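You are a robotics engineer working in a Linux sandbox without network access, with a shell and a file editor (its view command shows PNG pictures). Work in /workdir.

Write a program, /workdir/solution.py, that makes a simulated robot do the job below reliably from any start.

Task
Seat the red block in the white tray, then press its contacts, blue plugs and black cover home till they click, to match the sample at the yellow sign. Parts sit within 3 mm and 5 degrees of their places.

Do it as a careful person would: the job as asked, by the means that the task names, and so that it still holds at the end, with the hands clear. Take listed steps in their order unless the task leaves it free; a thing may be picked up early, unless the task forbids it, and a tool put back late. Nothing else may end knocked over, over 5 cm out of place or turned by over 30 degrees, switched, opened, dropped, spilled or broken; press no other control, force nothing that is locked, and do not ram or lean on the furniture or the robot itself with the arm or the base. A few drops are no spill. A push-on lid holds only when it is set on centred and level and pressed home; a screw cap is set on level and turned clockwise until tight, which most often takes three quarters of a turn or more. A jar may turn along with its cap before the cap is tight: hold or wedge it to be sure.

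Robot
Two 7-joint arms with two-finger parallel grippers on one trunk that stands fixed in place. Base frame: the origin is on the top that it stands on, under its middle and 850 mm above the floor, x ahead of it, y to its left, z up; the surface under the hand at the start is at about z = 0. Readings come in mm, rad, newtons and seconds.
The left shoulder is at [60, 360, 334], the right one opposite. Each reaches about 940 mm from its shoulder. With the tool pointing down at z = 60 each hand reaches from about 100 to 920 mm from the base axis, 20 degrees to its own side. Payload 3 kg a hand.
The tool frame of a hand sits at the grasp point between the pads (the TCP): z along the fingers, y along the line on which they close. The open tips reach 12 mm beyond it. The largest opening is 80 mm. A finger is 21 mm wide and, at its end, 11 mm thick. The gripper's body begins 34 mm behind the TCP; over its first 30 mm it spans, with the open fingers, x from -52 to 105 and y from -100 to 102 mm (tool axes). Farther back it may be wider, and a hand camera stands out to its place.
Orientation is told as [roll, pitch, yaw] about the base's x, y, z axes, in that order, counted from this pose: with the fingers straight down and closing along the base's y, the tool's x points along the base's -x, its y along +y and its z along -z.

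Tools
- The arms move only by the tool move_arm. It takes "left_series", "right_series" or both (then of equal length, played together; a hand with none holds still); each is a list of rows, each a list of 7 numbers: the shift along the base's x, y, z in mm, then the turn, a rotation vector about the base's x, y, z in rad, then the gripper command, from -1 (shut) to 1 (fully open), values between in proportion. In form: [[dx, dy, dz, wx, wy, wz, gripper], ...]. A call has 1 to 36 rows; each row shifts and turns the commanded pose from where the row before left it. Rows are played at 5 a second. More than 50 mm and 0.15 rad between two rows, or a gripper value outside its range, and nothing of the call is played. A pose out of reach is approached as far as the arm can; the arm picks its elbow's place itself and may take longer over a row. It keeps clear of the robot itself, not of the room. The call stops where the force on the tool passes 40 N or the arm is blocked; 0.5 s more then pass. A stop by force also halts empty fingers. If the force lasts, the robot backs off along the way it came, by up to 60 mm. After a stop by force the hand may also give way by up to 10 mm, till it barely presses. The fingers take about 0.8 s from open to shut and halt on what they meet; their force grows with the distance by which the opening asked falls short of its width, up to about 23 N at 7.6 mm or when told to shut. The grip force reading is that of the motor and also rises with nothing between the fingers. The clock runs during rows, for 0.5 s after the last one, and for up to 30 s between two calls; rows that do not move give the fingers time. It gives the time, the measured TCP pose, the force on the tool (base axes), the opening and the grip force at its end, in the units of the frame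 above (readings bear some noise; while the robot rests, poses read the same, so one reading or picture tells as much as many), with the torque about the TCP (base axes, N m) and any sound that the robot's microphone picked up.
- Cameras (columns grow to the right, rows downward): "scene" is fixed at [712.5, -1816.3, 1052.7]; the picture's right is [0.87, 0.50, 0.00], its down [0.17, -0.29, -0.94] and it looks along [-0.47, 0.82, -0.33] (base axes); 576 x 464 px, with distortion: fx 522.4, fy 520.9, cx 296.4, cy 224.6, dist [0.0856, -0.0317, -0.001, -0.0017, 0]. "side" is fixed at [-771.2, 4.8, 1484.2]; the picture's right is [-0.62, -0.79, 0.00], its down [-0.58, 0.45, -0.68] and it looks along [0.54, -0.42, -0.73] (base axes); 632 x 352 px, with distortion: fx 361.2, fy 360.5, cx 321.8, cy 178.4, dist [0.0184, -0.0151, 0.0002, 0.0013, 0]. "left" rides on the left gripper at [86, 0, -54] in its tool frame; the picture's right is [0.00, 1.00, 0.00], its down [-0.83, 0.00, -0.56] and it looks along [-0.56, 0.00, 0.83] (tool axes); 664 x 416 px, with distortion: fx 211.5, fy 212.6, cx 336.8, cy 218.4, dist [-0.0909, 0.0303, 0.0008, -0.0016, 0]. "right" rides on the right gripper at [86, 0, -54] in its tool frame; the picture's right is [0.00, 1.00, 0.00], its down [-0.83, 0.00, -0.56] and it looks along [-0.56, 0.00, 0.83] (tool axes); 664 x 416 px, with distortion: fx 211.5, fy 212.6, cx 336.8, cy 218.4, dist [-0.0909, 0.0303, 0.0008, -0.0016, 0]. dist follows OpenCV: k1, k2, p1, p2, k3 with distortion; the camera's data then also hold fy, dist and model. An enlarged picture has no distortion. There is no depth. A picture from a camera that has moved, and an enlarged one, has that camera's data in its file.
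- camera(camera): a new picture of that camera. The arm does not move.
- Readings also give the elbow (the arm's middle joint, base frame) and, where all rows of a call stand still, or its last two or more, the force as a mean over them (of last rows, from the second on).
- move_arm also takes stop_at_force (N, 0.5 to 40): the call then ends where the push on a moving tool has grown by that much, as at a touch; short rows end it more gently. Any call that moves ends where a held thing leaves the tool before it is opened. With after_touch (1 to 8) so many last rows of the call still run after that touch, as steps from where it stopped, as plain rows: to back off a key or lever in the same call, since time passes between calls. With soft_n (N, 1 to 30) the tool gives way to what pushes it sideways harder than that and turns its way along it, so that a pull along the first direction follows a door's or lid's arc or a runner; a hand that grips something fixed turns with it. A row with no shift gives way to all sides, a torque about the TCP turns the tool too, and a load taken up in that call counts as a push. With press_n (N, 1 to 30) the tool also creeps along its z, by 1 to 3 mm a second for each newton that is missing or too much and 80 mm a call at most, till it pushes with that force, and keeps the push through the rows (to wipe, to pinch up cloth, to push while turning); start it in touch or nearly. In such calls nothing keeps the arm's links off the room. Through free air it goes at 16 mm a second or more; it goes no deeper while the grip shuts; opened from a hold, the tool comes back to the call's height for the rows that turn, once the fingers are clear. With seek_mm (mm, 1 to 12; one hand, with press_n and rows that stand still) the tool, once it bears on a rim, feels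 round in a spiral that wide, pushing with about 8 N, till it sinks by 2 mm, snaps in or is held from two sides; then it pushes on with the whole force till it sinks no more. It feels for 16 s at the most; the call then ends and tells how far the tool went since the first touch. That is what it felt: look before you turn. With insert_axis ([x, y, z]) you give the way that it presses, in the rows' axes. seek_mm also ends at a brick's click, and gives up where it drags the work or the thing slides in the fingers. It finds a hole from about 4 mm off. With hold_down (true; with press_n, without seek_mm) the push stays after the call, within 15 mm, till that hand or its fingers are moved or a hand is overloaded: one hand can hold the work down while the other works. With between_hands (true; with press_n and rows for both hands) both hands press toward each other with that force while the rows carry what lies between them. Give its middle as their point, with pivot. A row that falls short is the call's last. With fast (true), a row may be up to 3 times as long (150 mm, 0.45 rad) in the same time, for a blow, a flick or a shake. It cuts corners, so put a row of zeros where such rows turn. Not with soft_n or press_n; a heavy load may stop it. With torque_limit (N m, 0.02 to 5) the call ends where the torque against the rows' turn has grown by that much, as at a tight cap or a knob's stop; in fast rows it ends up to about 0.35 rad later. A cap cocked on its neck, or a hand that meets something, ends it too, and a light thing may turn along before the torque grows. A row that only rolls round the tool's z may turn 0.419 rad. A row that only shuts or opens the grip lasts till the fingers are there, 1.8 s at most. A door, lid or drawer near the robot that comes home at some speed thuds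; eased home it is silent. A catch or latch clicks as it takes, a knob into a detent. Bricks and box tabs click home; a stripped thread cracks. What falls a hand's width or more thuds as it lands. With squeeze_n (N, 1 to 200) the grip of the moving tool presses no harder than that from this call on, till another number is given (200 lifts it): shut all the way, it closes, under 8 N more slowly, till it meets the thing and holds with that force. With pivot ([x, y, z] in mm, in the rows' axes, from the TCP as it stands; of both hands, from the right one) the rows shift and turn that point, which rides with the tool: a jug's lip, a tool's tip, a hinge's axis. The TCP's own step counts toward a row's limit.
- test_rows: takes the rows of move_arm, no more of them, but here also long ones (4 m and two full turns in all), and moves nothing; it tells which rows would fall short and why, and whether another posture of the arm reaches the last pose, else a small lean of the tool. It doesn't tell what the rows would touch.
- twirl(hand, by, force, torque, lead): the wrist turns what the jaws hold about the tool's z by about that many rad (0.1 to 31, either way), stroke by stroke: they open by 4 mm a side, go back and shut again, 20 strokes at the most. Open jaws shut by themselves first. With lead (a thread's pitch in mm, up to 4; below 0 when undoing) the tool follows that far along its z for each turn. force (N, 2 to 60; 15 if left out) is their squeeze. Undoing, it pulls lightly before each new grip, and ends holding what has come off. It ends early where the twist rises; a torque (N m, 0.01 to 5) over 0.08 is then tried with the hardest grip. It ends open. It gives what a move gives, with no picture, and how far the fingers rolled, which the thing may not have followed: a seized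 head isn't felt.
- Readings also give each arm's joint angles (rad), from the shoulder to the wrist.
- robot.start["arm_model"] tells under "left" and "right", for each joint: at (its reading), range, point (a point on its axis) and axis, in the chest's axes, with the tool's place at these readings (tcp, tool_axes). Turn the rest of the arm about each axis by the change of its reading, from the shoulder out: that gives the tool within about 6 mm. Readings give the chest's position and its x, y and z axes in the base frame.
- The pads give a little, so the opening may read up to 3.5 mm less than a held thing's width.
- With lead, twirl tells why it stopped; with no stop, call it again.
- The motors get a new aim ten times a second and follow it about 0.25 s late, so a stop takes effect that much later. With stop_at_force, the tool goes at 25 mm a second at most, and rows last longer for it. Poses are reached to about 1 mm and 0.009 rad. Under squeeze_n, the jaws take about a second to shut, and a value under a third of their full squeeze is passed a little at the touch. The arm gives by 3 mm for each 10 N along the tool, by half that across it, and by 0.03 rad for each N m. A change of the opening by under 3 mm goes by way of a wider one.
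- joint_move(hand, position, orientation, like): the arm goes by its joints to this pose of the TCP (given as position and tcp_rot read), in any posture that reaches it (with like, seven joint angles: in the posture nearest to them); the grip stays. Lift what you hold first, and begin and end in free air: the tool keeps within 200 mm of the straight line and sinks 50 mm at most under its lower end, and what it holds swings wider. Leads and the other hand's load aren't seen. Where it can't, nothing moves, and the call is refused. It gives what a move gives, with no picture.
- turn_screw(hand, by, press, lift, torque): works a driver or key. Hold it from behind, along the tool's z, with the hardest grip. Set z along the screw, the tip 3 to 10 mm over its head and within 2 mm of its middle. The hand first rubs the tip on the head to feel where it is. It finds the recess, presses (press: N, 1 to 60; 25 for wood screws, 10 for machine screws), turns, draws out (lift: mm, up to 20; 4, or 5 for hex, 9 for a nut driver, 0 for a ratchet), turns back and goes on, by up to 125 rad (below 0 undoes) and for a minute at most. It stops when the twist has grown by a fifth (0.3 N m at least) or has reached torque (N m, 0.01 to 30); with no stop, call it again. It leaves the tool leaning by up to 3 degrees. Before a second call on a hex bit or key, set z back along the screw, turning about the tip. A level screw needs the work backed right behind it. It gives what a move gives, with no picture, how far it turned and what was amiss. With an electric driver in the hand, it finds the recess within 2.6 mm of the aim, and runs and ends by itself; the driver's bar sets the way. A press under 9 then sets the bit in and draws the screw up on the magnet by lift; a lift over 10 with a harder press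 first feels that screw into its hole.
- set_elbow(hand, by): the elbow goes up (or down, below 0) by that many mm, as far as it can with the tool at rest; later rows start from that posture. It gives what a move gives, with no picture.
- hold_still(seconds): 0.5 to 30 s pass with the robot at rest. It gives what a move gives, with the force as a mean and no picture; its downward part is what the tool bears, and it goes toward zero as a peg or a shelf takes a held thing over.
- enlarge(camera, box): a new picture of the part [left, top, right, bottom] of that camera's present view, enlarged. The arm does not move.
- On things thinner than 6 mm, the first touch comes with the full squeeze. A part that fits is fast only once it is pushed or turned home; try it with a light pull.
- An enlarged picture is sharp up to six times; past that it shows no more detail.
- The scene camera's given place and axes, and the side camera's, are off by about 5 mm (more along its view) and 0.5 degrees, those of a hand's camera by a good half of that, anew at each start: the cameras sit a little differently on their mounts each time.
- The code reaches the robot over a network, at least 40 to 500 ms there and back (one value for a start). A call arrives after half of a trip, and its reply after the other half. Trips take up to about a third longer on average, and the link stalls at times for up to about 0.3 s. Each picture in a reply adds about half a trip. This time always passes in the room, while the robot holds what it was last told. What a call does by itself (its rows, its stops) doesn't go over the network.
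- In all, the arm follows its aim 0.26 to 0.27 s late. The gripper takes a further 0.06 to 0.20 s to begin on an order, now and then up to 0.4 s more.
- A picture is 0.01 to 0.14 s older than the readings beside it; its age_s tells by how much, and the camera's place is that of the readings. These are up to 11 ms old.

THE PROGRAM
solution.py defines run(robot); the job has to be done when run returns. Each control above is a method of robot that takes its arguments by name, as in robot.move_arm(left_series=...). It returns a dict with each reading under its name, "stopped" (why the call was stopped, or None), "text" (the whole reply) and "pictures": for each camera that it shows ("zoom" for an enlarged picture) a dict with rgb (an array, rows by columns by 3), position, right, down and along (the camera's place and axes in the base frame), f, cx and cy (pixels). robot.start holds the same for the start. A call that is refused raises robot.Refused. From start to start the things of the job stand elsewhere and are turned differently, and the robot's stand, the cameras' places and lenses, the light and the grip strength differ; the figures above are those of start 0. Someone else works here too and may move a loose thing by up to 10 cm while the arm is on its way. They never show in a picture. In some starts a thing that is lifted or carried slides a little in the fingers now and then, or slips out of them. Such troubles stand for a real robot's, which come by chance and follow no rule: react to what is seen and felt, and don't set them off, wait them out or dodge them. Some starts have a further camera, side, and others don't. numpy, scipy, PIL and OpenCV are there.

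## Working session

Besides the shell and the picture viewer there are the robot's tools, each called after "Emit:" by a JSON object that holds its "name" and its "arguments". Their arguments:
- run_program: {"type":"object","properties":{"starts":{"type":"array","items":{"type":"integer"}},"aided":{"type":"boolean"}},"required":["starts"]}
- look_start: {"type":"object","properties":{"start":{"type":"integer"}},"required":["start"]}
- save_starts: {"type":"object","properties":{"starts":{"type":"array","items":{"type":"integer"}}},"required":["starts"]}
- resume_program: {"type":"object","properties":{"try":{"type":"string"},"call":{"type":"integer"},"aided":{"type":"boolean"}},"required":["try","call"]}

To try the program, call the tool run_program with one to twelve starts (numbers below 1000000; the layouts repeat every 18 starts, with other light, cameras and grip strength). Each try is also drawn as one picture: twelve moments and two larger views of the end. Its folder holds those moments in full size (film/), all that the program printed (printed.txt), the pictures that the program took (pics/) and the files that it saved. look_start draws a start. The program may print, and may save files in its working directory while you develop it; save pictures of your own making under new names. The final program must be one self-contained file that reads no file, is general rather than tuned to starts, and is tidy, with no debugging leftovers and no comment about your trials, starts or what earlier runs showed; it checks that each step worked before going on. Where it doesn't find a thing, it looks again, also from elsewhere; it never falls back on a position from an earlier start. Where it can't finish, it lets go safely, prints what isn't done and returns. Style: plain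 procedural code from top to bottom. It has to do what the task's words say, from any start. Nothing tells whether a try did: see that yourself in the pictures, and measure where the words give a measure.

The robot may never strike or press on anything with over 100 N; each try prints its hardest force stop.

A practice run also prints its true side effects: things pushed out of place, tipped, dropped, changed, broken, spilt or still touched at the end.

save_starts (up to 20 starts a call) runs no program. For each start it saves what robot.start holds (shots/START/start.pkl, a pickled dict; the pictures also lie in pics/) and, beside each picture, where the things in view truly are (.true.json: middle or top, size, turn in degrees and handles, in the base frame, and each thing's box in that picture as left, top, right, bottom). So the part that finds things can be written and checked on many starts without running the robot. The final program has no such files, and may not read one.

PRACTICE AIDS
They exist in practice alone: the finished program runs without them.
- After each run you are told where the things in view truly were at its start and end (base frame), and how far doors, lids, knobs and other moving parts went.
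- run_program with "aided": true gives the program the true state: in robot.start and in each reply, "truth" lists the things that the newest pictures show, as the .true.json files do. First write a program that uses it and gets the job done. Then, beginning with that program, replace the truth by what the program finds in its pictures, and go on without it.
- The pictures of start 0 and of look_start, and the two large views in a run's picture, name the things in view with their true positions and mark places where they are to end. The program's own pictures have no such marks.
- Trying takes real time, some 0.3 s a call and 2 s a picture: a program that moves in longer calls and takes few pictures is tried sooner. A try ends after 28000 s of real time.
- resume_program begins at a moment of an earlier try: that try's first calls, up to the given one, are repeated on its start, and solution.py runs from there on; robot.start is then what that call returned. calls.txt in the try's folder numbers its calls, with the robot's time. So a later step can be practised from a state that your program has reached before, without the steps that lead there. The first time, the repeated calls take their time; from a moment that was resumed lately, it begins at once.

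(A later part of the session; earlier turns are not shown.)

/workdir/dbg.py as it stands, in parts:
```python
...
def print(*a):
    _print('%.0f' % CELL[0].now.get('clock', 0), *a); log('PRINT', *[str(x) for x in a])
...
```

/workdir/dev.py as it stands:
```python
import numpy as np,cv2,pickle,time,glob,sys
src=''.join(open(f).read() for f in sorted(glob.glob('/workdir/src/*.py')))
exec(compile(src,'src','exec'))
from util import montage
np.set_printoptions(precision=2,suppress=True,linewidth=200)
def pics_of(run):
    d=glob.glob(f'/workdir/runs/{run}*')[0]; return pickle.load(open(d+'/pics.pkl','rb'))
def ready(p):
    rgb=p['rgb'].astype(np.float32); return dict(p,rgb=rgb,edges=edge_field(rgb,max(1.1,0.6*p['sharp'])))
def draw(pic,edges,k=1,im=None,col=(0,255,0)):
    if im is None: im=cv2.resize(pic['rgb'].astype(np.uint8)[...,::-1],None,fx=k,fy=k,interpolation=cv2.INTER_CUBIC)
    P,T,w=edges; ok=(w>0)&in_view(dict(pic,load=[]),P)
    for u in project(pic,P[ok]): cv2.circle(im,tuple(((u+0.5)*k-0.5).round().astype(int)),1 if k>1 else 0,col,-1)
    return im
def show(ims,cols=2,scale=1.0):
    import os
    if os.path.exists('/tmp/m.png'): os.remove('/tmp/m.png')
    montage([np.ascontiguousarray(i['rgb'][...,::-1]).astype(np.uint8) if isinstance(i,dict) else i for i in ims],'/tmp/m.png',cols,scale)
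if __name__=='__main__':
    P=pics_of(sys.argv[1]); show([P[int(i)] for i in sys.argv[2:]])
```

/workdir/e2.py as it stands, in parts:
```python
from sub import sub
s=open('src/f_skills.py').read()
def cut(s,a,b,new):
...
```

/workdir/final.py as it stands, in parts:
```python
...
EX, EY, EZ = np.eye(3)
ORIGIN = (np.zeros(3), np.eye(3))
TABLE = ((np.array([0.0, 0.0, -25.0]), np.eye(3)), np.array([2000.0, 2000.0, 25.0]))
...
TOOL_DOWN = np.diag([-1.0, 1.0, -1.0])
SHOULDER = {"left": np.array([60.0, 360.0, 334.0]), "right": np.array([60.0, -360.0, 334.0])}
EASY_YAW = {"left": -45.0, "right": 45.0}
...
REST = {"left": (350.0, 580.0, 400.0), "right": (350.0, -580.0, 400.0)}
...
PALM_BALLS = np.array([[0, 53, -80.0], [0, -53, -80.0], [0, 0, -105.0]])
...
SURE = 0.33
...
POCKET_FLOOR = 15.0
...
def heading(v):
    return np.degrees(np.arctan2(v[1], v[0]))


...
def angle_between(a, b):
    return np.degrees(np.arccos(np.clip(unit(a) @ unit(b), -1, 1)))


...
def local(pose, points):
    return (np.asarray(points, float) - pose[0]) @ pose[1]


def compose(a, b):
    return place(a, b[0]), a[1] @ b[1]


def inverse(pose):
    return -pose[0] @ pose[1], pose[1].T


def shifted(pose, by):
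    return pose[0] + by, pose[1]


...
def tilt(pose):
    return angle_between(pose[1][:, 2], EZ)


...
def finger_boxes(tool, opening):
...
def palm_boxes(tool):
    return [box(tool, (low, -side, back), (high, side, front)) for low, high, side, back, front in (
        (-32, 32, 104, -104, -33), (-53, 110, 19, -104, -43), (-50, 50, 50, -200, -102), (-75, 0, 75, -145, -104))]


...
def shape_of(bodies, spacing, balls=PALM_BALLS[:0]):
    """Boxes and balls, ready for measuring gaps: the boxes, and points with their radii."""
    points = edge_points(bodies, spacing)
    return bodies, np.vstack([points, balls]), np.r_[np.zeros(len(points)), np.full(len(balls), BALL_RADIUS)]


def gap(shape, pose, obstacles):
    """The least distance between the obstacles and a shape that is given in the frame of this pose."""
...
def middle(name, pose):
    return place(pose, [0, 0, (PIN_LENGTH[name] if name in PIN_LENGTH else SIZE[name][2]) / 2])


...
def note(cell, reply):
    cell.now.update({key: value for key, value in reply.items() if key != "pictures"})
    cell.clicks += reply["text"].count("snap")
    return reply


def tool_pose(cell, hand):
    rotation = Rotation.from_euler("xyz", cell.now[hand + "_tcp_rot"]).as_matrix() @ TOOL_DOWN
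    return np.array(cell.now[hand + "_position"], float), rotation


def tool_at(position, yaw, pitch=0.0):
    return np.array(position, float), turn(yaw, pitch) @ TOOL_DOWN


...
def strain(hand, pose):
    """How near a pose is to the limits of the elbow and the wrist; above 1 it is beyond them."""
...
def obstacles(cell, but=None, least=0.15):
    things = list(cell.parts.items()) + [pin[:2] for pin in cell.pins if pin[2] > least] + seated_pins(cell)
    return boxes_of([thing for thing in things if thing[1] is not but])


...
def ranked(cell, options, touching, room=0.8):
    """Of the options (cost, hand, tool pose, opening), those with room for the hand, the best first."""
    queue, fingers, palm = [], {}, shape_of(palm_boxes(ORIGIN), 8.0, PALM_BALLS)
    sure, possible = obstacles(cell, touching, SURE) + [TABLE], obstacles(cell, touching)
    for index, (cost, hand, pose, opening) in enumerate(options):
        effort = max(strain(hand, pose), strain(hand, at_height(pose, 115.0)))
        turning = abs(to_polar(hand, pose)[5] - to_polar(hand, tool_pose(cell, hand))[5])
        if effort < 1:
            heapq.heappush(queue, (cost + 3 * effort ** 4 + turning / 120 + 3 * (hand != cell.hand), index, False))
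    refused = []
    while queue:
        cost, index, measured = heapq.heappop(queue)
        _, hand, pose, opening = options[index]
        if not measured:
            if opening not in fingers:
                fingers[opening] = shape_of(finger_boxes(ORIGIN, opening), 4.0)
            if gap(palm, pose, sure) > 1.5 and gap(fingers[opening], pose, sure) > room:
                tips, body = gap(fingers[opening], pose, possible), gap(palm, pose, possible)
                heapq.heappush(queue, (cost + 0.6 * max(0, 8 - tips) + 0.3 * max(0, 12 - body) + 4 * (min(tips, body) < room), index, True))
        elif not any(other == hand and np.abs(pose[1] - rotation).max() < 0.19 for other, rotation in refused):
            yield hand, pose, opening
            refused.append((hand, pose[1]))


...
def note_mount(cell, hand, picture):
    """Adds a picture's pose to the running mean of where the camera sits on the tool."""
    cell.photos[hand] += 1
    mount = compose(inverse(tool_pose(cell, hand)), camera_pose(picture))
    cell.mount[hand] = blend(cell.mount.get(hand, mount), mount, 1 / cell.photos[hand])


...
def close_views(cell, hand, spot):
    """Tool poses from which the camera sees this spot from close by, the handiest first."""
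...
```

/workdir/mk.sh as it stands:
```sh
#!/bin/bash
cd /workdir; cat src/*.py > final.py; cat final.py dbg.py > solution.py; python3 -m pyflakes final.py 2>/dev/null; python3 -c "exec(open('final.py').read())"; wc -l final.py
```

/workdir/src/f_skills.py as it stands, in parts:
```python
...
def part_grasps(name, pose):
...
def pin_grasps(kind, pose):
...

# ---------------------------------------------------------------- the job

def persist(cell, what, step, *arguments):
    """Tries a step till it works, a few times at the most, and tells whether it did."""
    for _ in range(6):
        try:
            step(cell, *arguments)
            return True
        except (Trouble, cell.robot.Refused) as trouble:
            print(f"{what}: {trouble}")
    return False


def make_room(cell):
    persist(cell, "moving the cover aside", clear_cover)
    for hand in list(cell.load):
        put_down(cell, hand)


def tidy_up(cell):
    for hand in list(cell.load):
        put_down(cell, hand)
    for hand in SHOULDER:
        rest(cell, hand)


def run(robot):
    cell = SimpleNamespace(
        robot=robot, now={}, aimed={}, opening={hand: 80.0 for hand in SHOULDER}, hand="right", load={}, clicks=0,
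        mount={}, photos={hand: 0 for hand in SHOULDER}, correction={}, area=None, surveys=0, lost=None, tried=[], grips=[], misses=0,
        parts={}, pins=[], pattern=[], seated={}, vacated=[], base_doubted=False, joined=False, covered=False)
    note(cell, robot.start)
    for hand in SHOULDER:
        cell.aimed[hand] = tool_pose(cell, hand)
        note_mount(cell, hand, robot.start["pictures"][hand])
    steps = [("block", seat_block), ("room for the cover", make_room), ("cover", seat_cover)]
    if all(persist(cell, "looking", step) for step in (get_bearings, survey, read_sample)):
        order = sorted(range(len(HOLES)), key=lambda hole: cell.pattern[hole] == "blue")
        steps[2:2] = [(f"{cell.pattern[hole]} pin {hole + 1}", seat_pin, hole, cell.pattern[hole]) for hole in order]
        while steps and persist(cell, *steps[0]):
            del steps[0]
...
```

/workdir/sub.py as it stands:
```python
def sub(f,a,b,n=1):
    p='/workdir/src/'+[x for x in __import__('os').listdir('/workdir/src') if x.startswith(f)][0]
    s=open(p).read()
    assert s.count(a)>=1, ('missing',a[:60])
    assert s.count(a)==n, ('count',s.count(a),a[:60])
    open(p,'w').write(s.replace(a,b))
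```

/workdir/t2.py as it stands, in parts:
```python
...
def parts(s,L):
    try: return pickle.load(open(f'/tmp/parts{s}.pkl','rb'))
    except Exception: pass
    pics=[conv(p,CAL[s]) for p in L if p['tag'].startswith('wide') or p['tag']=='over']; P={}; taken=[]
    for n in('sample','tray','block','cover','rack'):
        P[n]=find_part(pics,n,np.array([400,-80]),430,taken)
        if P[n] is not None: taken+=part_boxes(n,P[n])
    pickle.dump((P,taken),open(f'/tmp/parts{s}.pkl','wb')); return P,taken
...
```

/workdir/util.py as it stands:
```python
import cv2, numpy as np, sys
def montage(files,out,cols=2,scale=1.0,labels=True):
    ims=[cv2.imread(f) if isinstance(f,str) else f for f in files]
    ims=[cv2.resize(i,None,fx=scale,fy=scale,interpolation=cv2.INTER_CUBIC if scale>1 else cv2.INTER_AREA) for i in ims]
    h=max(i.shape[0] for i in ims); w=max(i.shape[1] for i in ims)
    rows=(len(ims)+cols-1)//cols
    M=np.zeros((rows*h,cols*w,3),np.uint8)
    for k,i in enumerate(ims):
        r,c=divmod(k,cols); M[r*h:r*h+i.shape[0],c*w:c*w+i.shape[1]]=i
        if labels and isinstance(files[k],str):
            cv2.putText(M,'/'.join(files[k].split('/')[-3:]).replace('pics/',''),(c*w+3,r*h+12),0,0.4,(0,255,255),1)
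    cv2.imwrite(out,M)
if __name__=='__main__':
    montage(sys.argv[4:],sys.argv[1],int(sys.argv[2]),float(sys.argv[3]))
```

```bash
cd /workdir && cat > t17.py <<'EOF'
from dev import *
def fake(P,st,hand='right'):
    tools={h:tool_at(REST[h],heading(REST[h]-SHOULDER[h])+EASY_YAW[h]) for h in SHOULDER}
    now={}
    for h in SHOULDER:
        now[h+'_position']=tools[h][0]; now[h+'_tcp_rot']=Rotation.from_matrix(tools[h][1]@TOOL_DOWN).as_euler('xyz'); now[h+'_width']=22
    m=compose(inverse(P[0]['tool']),P[0]['given'])
    return SimpleNamespace(now=now,aimed=tools,opening={h:22 for h in SHOULDER},hand=hand,load={},parts=dict(st['parts']),pins=list(st['pins']),seated=dict(st['seated']),mount={h:m for h in SHOULDER},grips=[])
if __name__=='__main__':
  for s in (0,2,3,4,6,11,15,5,7):
    P=pics_of(f'016_start{s}') if s!=1 else None
    st=[p['state'] for p in P if p['state']['pins']][0]
    c=fake(P,st); out=[]
    for kind,pose,q in c.pins:
        if q<0.3: continue
        t=time.time()
        opts=[(cost,h,tool,op) for cost,tool,op in pin_grasps(kind,pose) for h in SHOULDER]
        r=next(ranked(c,opts,pose),None)
        out.append('%s%d:%s/%d'%(kind[0],tilt(pose),r and r[0][0]+str(r[2]),len(close_views(c,'right',middle(kind,pose)))))
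    print(s,' '.join(out))
    for name in ('block','cover'):
        if name in c.parts:
            pose=c.parts[name]
            r=next(ranked(c,[(cost,h,tool,op) for cost,tool,op in part_grasps(name,pose) for h in SHOULDER],pose),None)
            print('   ',name,r and (r[0],local(pose,r[1][0]),angle_between(r[1][1][:,2],-EZ)))
    # with pins seated
    if 'cover' in c.parts:
        c.parts['block']=shifted(c.parts['tray'],POCKET_FLOOR*EZ); c.seated={i:'silver' for i in range(8)}; c.pins=[]; pose=c.parts['cover']
        t=time.time(); r=next(ranked(c,[(cost,h,tool,op) for cost,tool,op in part_grasps('cover',pose) if cost<5 for h in SHOULDER],pose),None)
        print('    later cover',r and (r[0],local(pose,r[1][0]),angle_between(r[1][1][:,2],-EZ)),'%.1fs'%(time.time()-t))
EOF
python3 t17.py
```

```text
0 b0:r22/194 b0:r22/188 g0:r22/173 g1:r22/210 s0:r22/214 s0:r22/213 s1:r22/194 s0:r22/217
    block ('right', array([-0. ,  0. , 22.5]), np.float64(9.796099256786625e-05))
    cover ('right', array([-42.  ,   0.  ,  19.31]), np.float64(15.00001402867065))
    later cover None 0.6s
2 b1:r22/172 b0:r22/187 g1:r22/156 g0:r22/187 s0:None/0 s2:None/210 s1:r22/194 s1:r22/221 s1:r22/212
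    block ('right', array([-0. ,  0. , 22.5]), np.float64(6.482498141943404e-05))
    cover ('right', array([24., -0., 17.]), np.float64(0.00012651127891563806))
    later cover None 1.2s
3 b0:r22/217 g5:r22/198 g0:r22/221 b0:r22/221 s0:r22/186 s0:r22/172 s0:r22/176 s1:r22/218
    block ('right', array([-0. ,  0. , 22.5]), np.float64(0.0001436142697557263))
    cover ('right', array([-0. ,  0. , 21.5]), np.float64(0.00010221778015155889))
    later cover None 1.3s
4 b2:r22/123 b1:r22/169 g1:r22/128 g1:r22/132 s0:l22/8 s0:r22/141 s1:l22/32
    block ('right', array([-0. , -0. , 22.5]), np.float64(0.00018179766141305728))
    cover ('right', array([ 0., -0., 17.]), np.float64(0.00011573278896773187))
    later cover ('right', array([ 0., -0., 17.]), np.float64(0.00011573278896773187)) 0.4s
6 b0:r22/189 g0:r22/169 g0:r22/185 b0:r22/173 s1:r22/221 s0:r22/194 s1:r22/130 s0:r22/157
    block ('right', array([ 0. , -0. , 22.5]), np.float64(0.0001053087483804763))
    cover ('right', array([ 0. , -0. , 21.5]), np.float64(0.000319693486916179))
    later cover None 1.4s
11 g0:r22/202 g0:r22/130 b0:r22/217 b0:r22/221 s1:r22/213 s3:r22/224 s2:None/118 s1:r22/185 s1:r22/220 s0:r22/224
    block ('right', array([-0. ,  0. , 22.5]), np.float64(0.0001460826418749448))
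    cover ('right', array([42.,  0., 17.]), np.float64(0.00010766353114921493))
    later cover None 1.5s
15 b0:r22/205 g1:r22/218 b0:r22/186 g96:None/186 s1:r22/223 s1:r22/213 s1:r22/213 s1:r22/219
    block ('right', array([-24. ,  -0. ,  22.5]), np.float64(8.515081403057733e-05))
    cover ('right', array([-12.,   0.,  17.]), np.float64(0.00012389723587157846))
    later cover ('right', array([-0.,  0., 17.]), np.float64(0.00012389723587157846)) 0.7s
5 b1:r22/149 b1:r22/173 g1:r22/218 g0:r22/218 s1:r22/155 s0:r22/185 s2:r22/218
    block ('right', array([ 0. , -0. , 22.5]), np.float64(0.000134579752458086))
    cover ('right', array([24., -0., 17.]), np.float64(0.0001805423433028906))
    later cover None 0.9s
7 b0:r22/188 g0:r22/189 g0:r22/217 b0:r22/218 s1:r22/218 s1:r22/155 s0:r22/213 s2:r22/194
    block ('right', array([ 0. , -0. , 22.5]), np.float64(0.00022586468453541275))
    cover ('right', array([42., -0., 17.]), np.float64(0.00016616374241012815))
    later cover None 0.7s
```

```bash
cd /workdir && cat > t18.py <<'EOF'
from t17 import *
P=pics_of('016_start15'); st=[p['state'] for p in P if p['state']['pins']][0]; c=fake(P,st)
for kind,pose,q in c.pins:
    if tilt(pose)>45 and q>0.3:
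        print(kind,pose[0],pose[1][:,2],q)
        for cost,tool,op in pin_grasps(kind,pose):
            sure=obstacles(c,pose,SURE)
            print(tool[0],op,[strain(h,tool) for h in SHOULDER],gap(shape_of(finger_boxes(ORIGIN,op),4.),tool,sure),gap(shape_of(finger_boxes(ORIGIN,op),4.),tool,[TABLE]),gap(shape_of(palm_boxes(ORIGIN),8.,PALM_BALLS),tool,sure+[TABLE]))
print({k:(v[0],heading(v[1][:,0])) for k,v in c.parts.items()}); print([(k,p[0],q) for k,p,q in c.pins])
EOF
python3 t18.py; grep -n "grasp\|hand_over" runs/016_start15/trace.txt | cut -c1-200
```

```text
gold [305.85 -18.49   6.24] [-0.76 -0.64 -0.11] 0.5013462213280182
[302.82 -21.06  13.3 ] 24 [np.float64(0.28443204887393553), np.float64(0.7799823336422327)] -1.749264227763119 1.3000000000000007 0.7291276064853633
[302.82 -21.06  13.3 ] 16 [np.float64(0.28443204887393553), np.float64(0.7799823336422327)] 1.3023479807732685 1.3000000000000007 0.7291276064853633
[302.82 -21.06  13.3 ] 11 [np.float64(0.28443204887393553), np.float64(0.7799823336422327)] 3.306120013318091 1.3000000000000007 0.7291276064853633
{'sample': (array([200.25, 187.56,  -0.01]), np.float64(134.91270121244256)), 'tray': (array([456.55,  50.88,  -1.13]), np.float64(139.52774992400256)), 'block': (array([578.81, -87.61,  -0.13]), np.float64(-147.51745258625874)), 'cover': (array([346.17, 171.81,  -1.39]), np.float64(120.73843511768354)), 'rack': (array([357.82, -25.64,  -0.87]), np.float64(134.96171527381736))}
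[('blue', array([226.54,  68.19,  -0.49]), np.float64(0.7218448507577924)), ('gold', array([484.11, -69.65,  -0.5 ]), np.float64(0.704914307275604)), ('blue', array([319.78, -58.65,  -0.65]), np.float64(0.6832252948620257)), ('gold', array([305.85, -18.49,   6.24]), np.float64(0.5013462213280182)), ('silver', array([544.49, -36.98,  -0.11]), np.float64(0.4611755322605758)), ('silver', array([ 462.11, -179.48,   -0.86]), np.float64(0.45638762268674904)), ('silver', array([391.93, -60.5 ,   2.54]), np.float64(0.4166611640929838)), ('silver', array([323.58,  96.45,  -0.8 ]), np.float64(0.3761719744733657)), ('silver', array([318.37, -48.57,   0.28]), np.float64(0.26930526485744055)), ('silver', array([327.57, -54.87,   0.12]), np.float64(0.17487368847221102)), ('silver', array([473.17, -65.91,   0.06]), np.float64(0.1737027105992327)), ('silver', array([237.67,  67.11,  -0.  ]), np.float64(0.1691569295740908)), ('silver', array([113.47,  31.33,  -0.12]), np.float64(0.14945180021102164)), ('silver', array([389.06, 229.46,   1.96]), np.float64(0.1362405706199821)), ('silver', array([275.53, 180.5 ,  -0.1 ]), np.float64(0.13583011101312598)), ('silver', array([306.46,  64.75,  -0.16]), np.float64(0.12673417216349828)), ('silver', array([ 452.33, -172.33,    0.  ]), np.float64(0.11302336486278877)), ('silver', array([405.71, 119.27,   0.22]), np.float64(0.10593085325534049))]
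48:  77.2  grasp block <578.0 -87.1 0.0|-147.6 0.0 -0.0> [right,<598.3 -74.2 22.5|32.4 -0.0 0.0>] 68
78: 111.1  grasp silver <545.5 -37.3 -0.0|-0.0 1.8 -1.0> [right,<546.3 -36.8 33.9|-0.0 0.0 -0.0>] 22
101: 135.0  grasp gold <483.7 -68.8 0.2|-0.0 0.4 -0.2> [right,<483.9 -68.7 34.2|30.0 0.0 -0.0>] 22
124: 161.1  grasp silver <461.1 -178.5 -1.1|-0.0 0.2 -0.9> [right,<461.1 -178.1 32.8|105.0 0.0 0.0>] 22
147: 187.2  grasp silver <391.4 -59.5 4.0|0.0 -0.2 -1.4> [right,<391.3 -58.9 38.0|135.0 -0.0 -0.0>] 22
170: 215.8  grasp silver <322.4 97.0 -0.1|-0.0 0.3 -0.4> [right,<322.5 97.2 33.9|120.0 0.0 0.0>] 22
193: 241.6  grasp gold <304.6 -17.6 7.2|122.1 49.6 79.0> [right,<301.6 -20.2 13.8|-139.4 0.0 0.0>] 16
198: 245.5 == hand_over right real 563 cpu 69
245: 325.6  grasp blue <319.2 -57.6 0.4|0.0 0.0 0.3> [left,<319.2 -57.7 33.9|-60.0 0.0 0.0>] 22
269: 354.9  grasp blue <225.9 68.8 -0.1|0.0 -0.6 0.2> [left,<225.7 68.7 37.3|-120.0 36.0 0.0>] 22
293: 381.8  grasp cover <345.3 172.9 -1.4|121.0 0.0 -0.0> [left,<351.4 162.6 15.6|-59.0 -0.0 0.0>] 68
```

```bash
cd /workdir && cat > e6.py <<'EOF'
from sub import sub
sub('d','''    sure, possible = obstacles(cell, touching, SURE) + [TABLE], obstacles(cell, touching)
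''','''    firm, sure = (obstacles(cell, touching, least) + [TABLE] for least in (1.0, SURE))
    possible = obstacles(cell, touching)
''')
sub('d','''if gap(palm, pose, sure) > 1.5 and gap(fingers[opening], pose, sure) > room:''','''if gap(palm, pose, firm) > 1.5 and gap(palm, pose, sure) > -3 and gap(fingers[opening], pose, sure) > room:''')
s=open('src/f_skills.py').read()
i=s.index('# ---------------------------------------------------------------- the job')
s=s[:i]+'''# ---------------------------------------------------------------- the job

def attempt(cell, what, step, *arguments):
    """Runs a step and tells whether it worked."""
    try:
        step(cell, *arguments)
        return True
    except (Trouble, cell.robot.Refused) as trouble:
        print(f"{what}: {trouble}")
        return False


def persist(cell, what, step, *arguments):
    """Tries a step till it works, a few times at the most, and tells whether it did. The hands end empty."""
    done = any(attempt(cell, what, step, *arguments) for _ in range(6))
    for hand in list(cell.load):
        attempt(cell, "letting go", put_down, hand)
    return done


def make_room(cell):
    persist(cell, "moving the cover aside", clear_cover)


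def run(robot):
    cell = SimpleNamespace(
        robot=robot, now={}, aimed={}, opening={hand: 80.0 for hand in SHOULDER}, hand="right", load={}, clicks=0,
        mount={}, photos={hand: 0 for hand in SHOULDER}, correction={}, area=None, surveys=0, lost=None,
        tried=[], grips=[], misses=0, parts={}, pins=[], pattern=[], seated={}, vacated=[],
        base_doubted=False, joined=False, covered=False)
    note(cell, robot.start)
    for hand in SHOULDER:
        cell.aimed[hand] = tool_pose(cell, hand)
        note_mount(cell, hand, robot.start["pictures"][hand])
    undone = ["the whole job"]
    if all(persist(cell, "looking", step) for step in (get_bearings, survey, read_sample)):
        pins = [(f"{kind} pin {hole + 1}", seat_pin, hole, kind) for hole, kind in enumerate(cell.pattern)]
        stages = [[("block", seat_block)], [("room for the cover", make_room)], [pin for pin in pins if pin[3] != "blue"],
                  [pin for pin in pins if pin[3] == "blue"], [("cover", seat_cover)]]
        for stage in stages:
            for _ in range(2):
                stage[:] = [step for step in stage if not persist(cell, *step)]
            if stage:
                break
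        undone = [step[0] for stage in stages for step in stage]
    for hand in SHOULDER:
        persist(cell, "clearing the hands", rest, hand)
    print("Not done: " + ", ".join(undone) if undone else "Done.")
'''
open('src/f_skills.py','w').write(s)
EOF
python3 e6.py && ./mk.sh && python3 t17.py 2>&1 | grep "^15\|^4"
```

```text
1508 final.py
4 b2:r22/123 b1:r22/169 g1:r22/128 g1:r22/132 s0:l22/8 s0:r22/141 s1:l22/32
15 b0:r22/205 g1:r22/218 b0:r22/186 g96:r16/186 s1:r22/223 s1:r22/213 s1:r22/213 s1:r22/219
```

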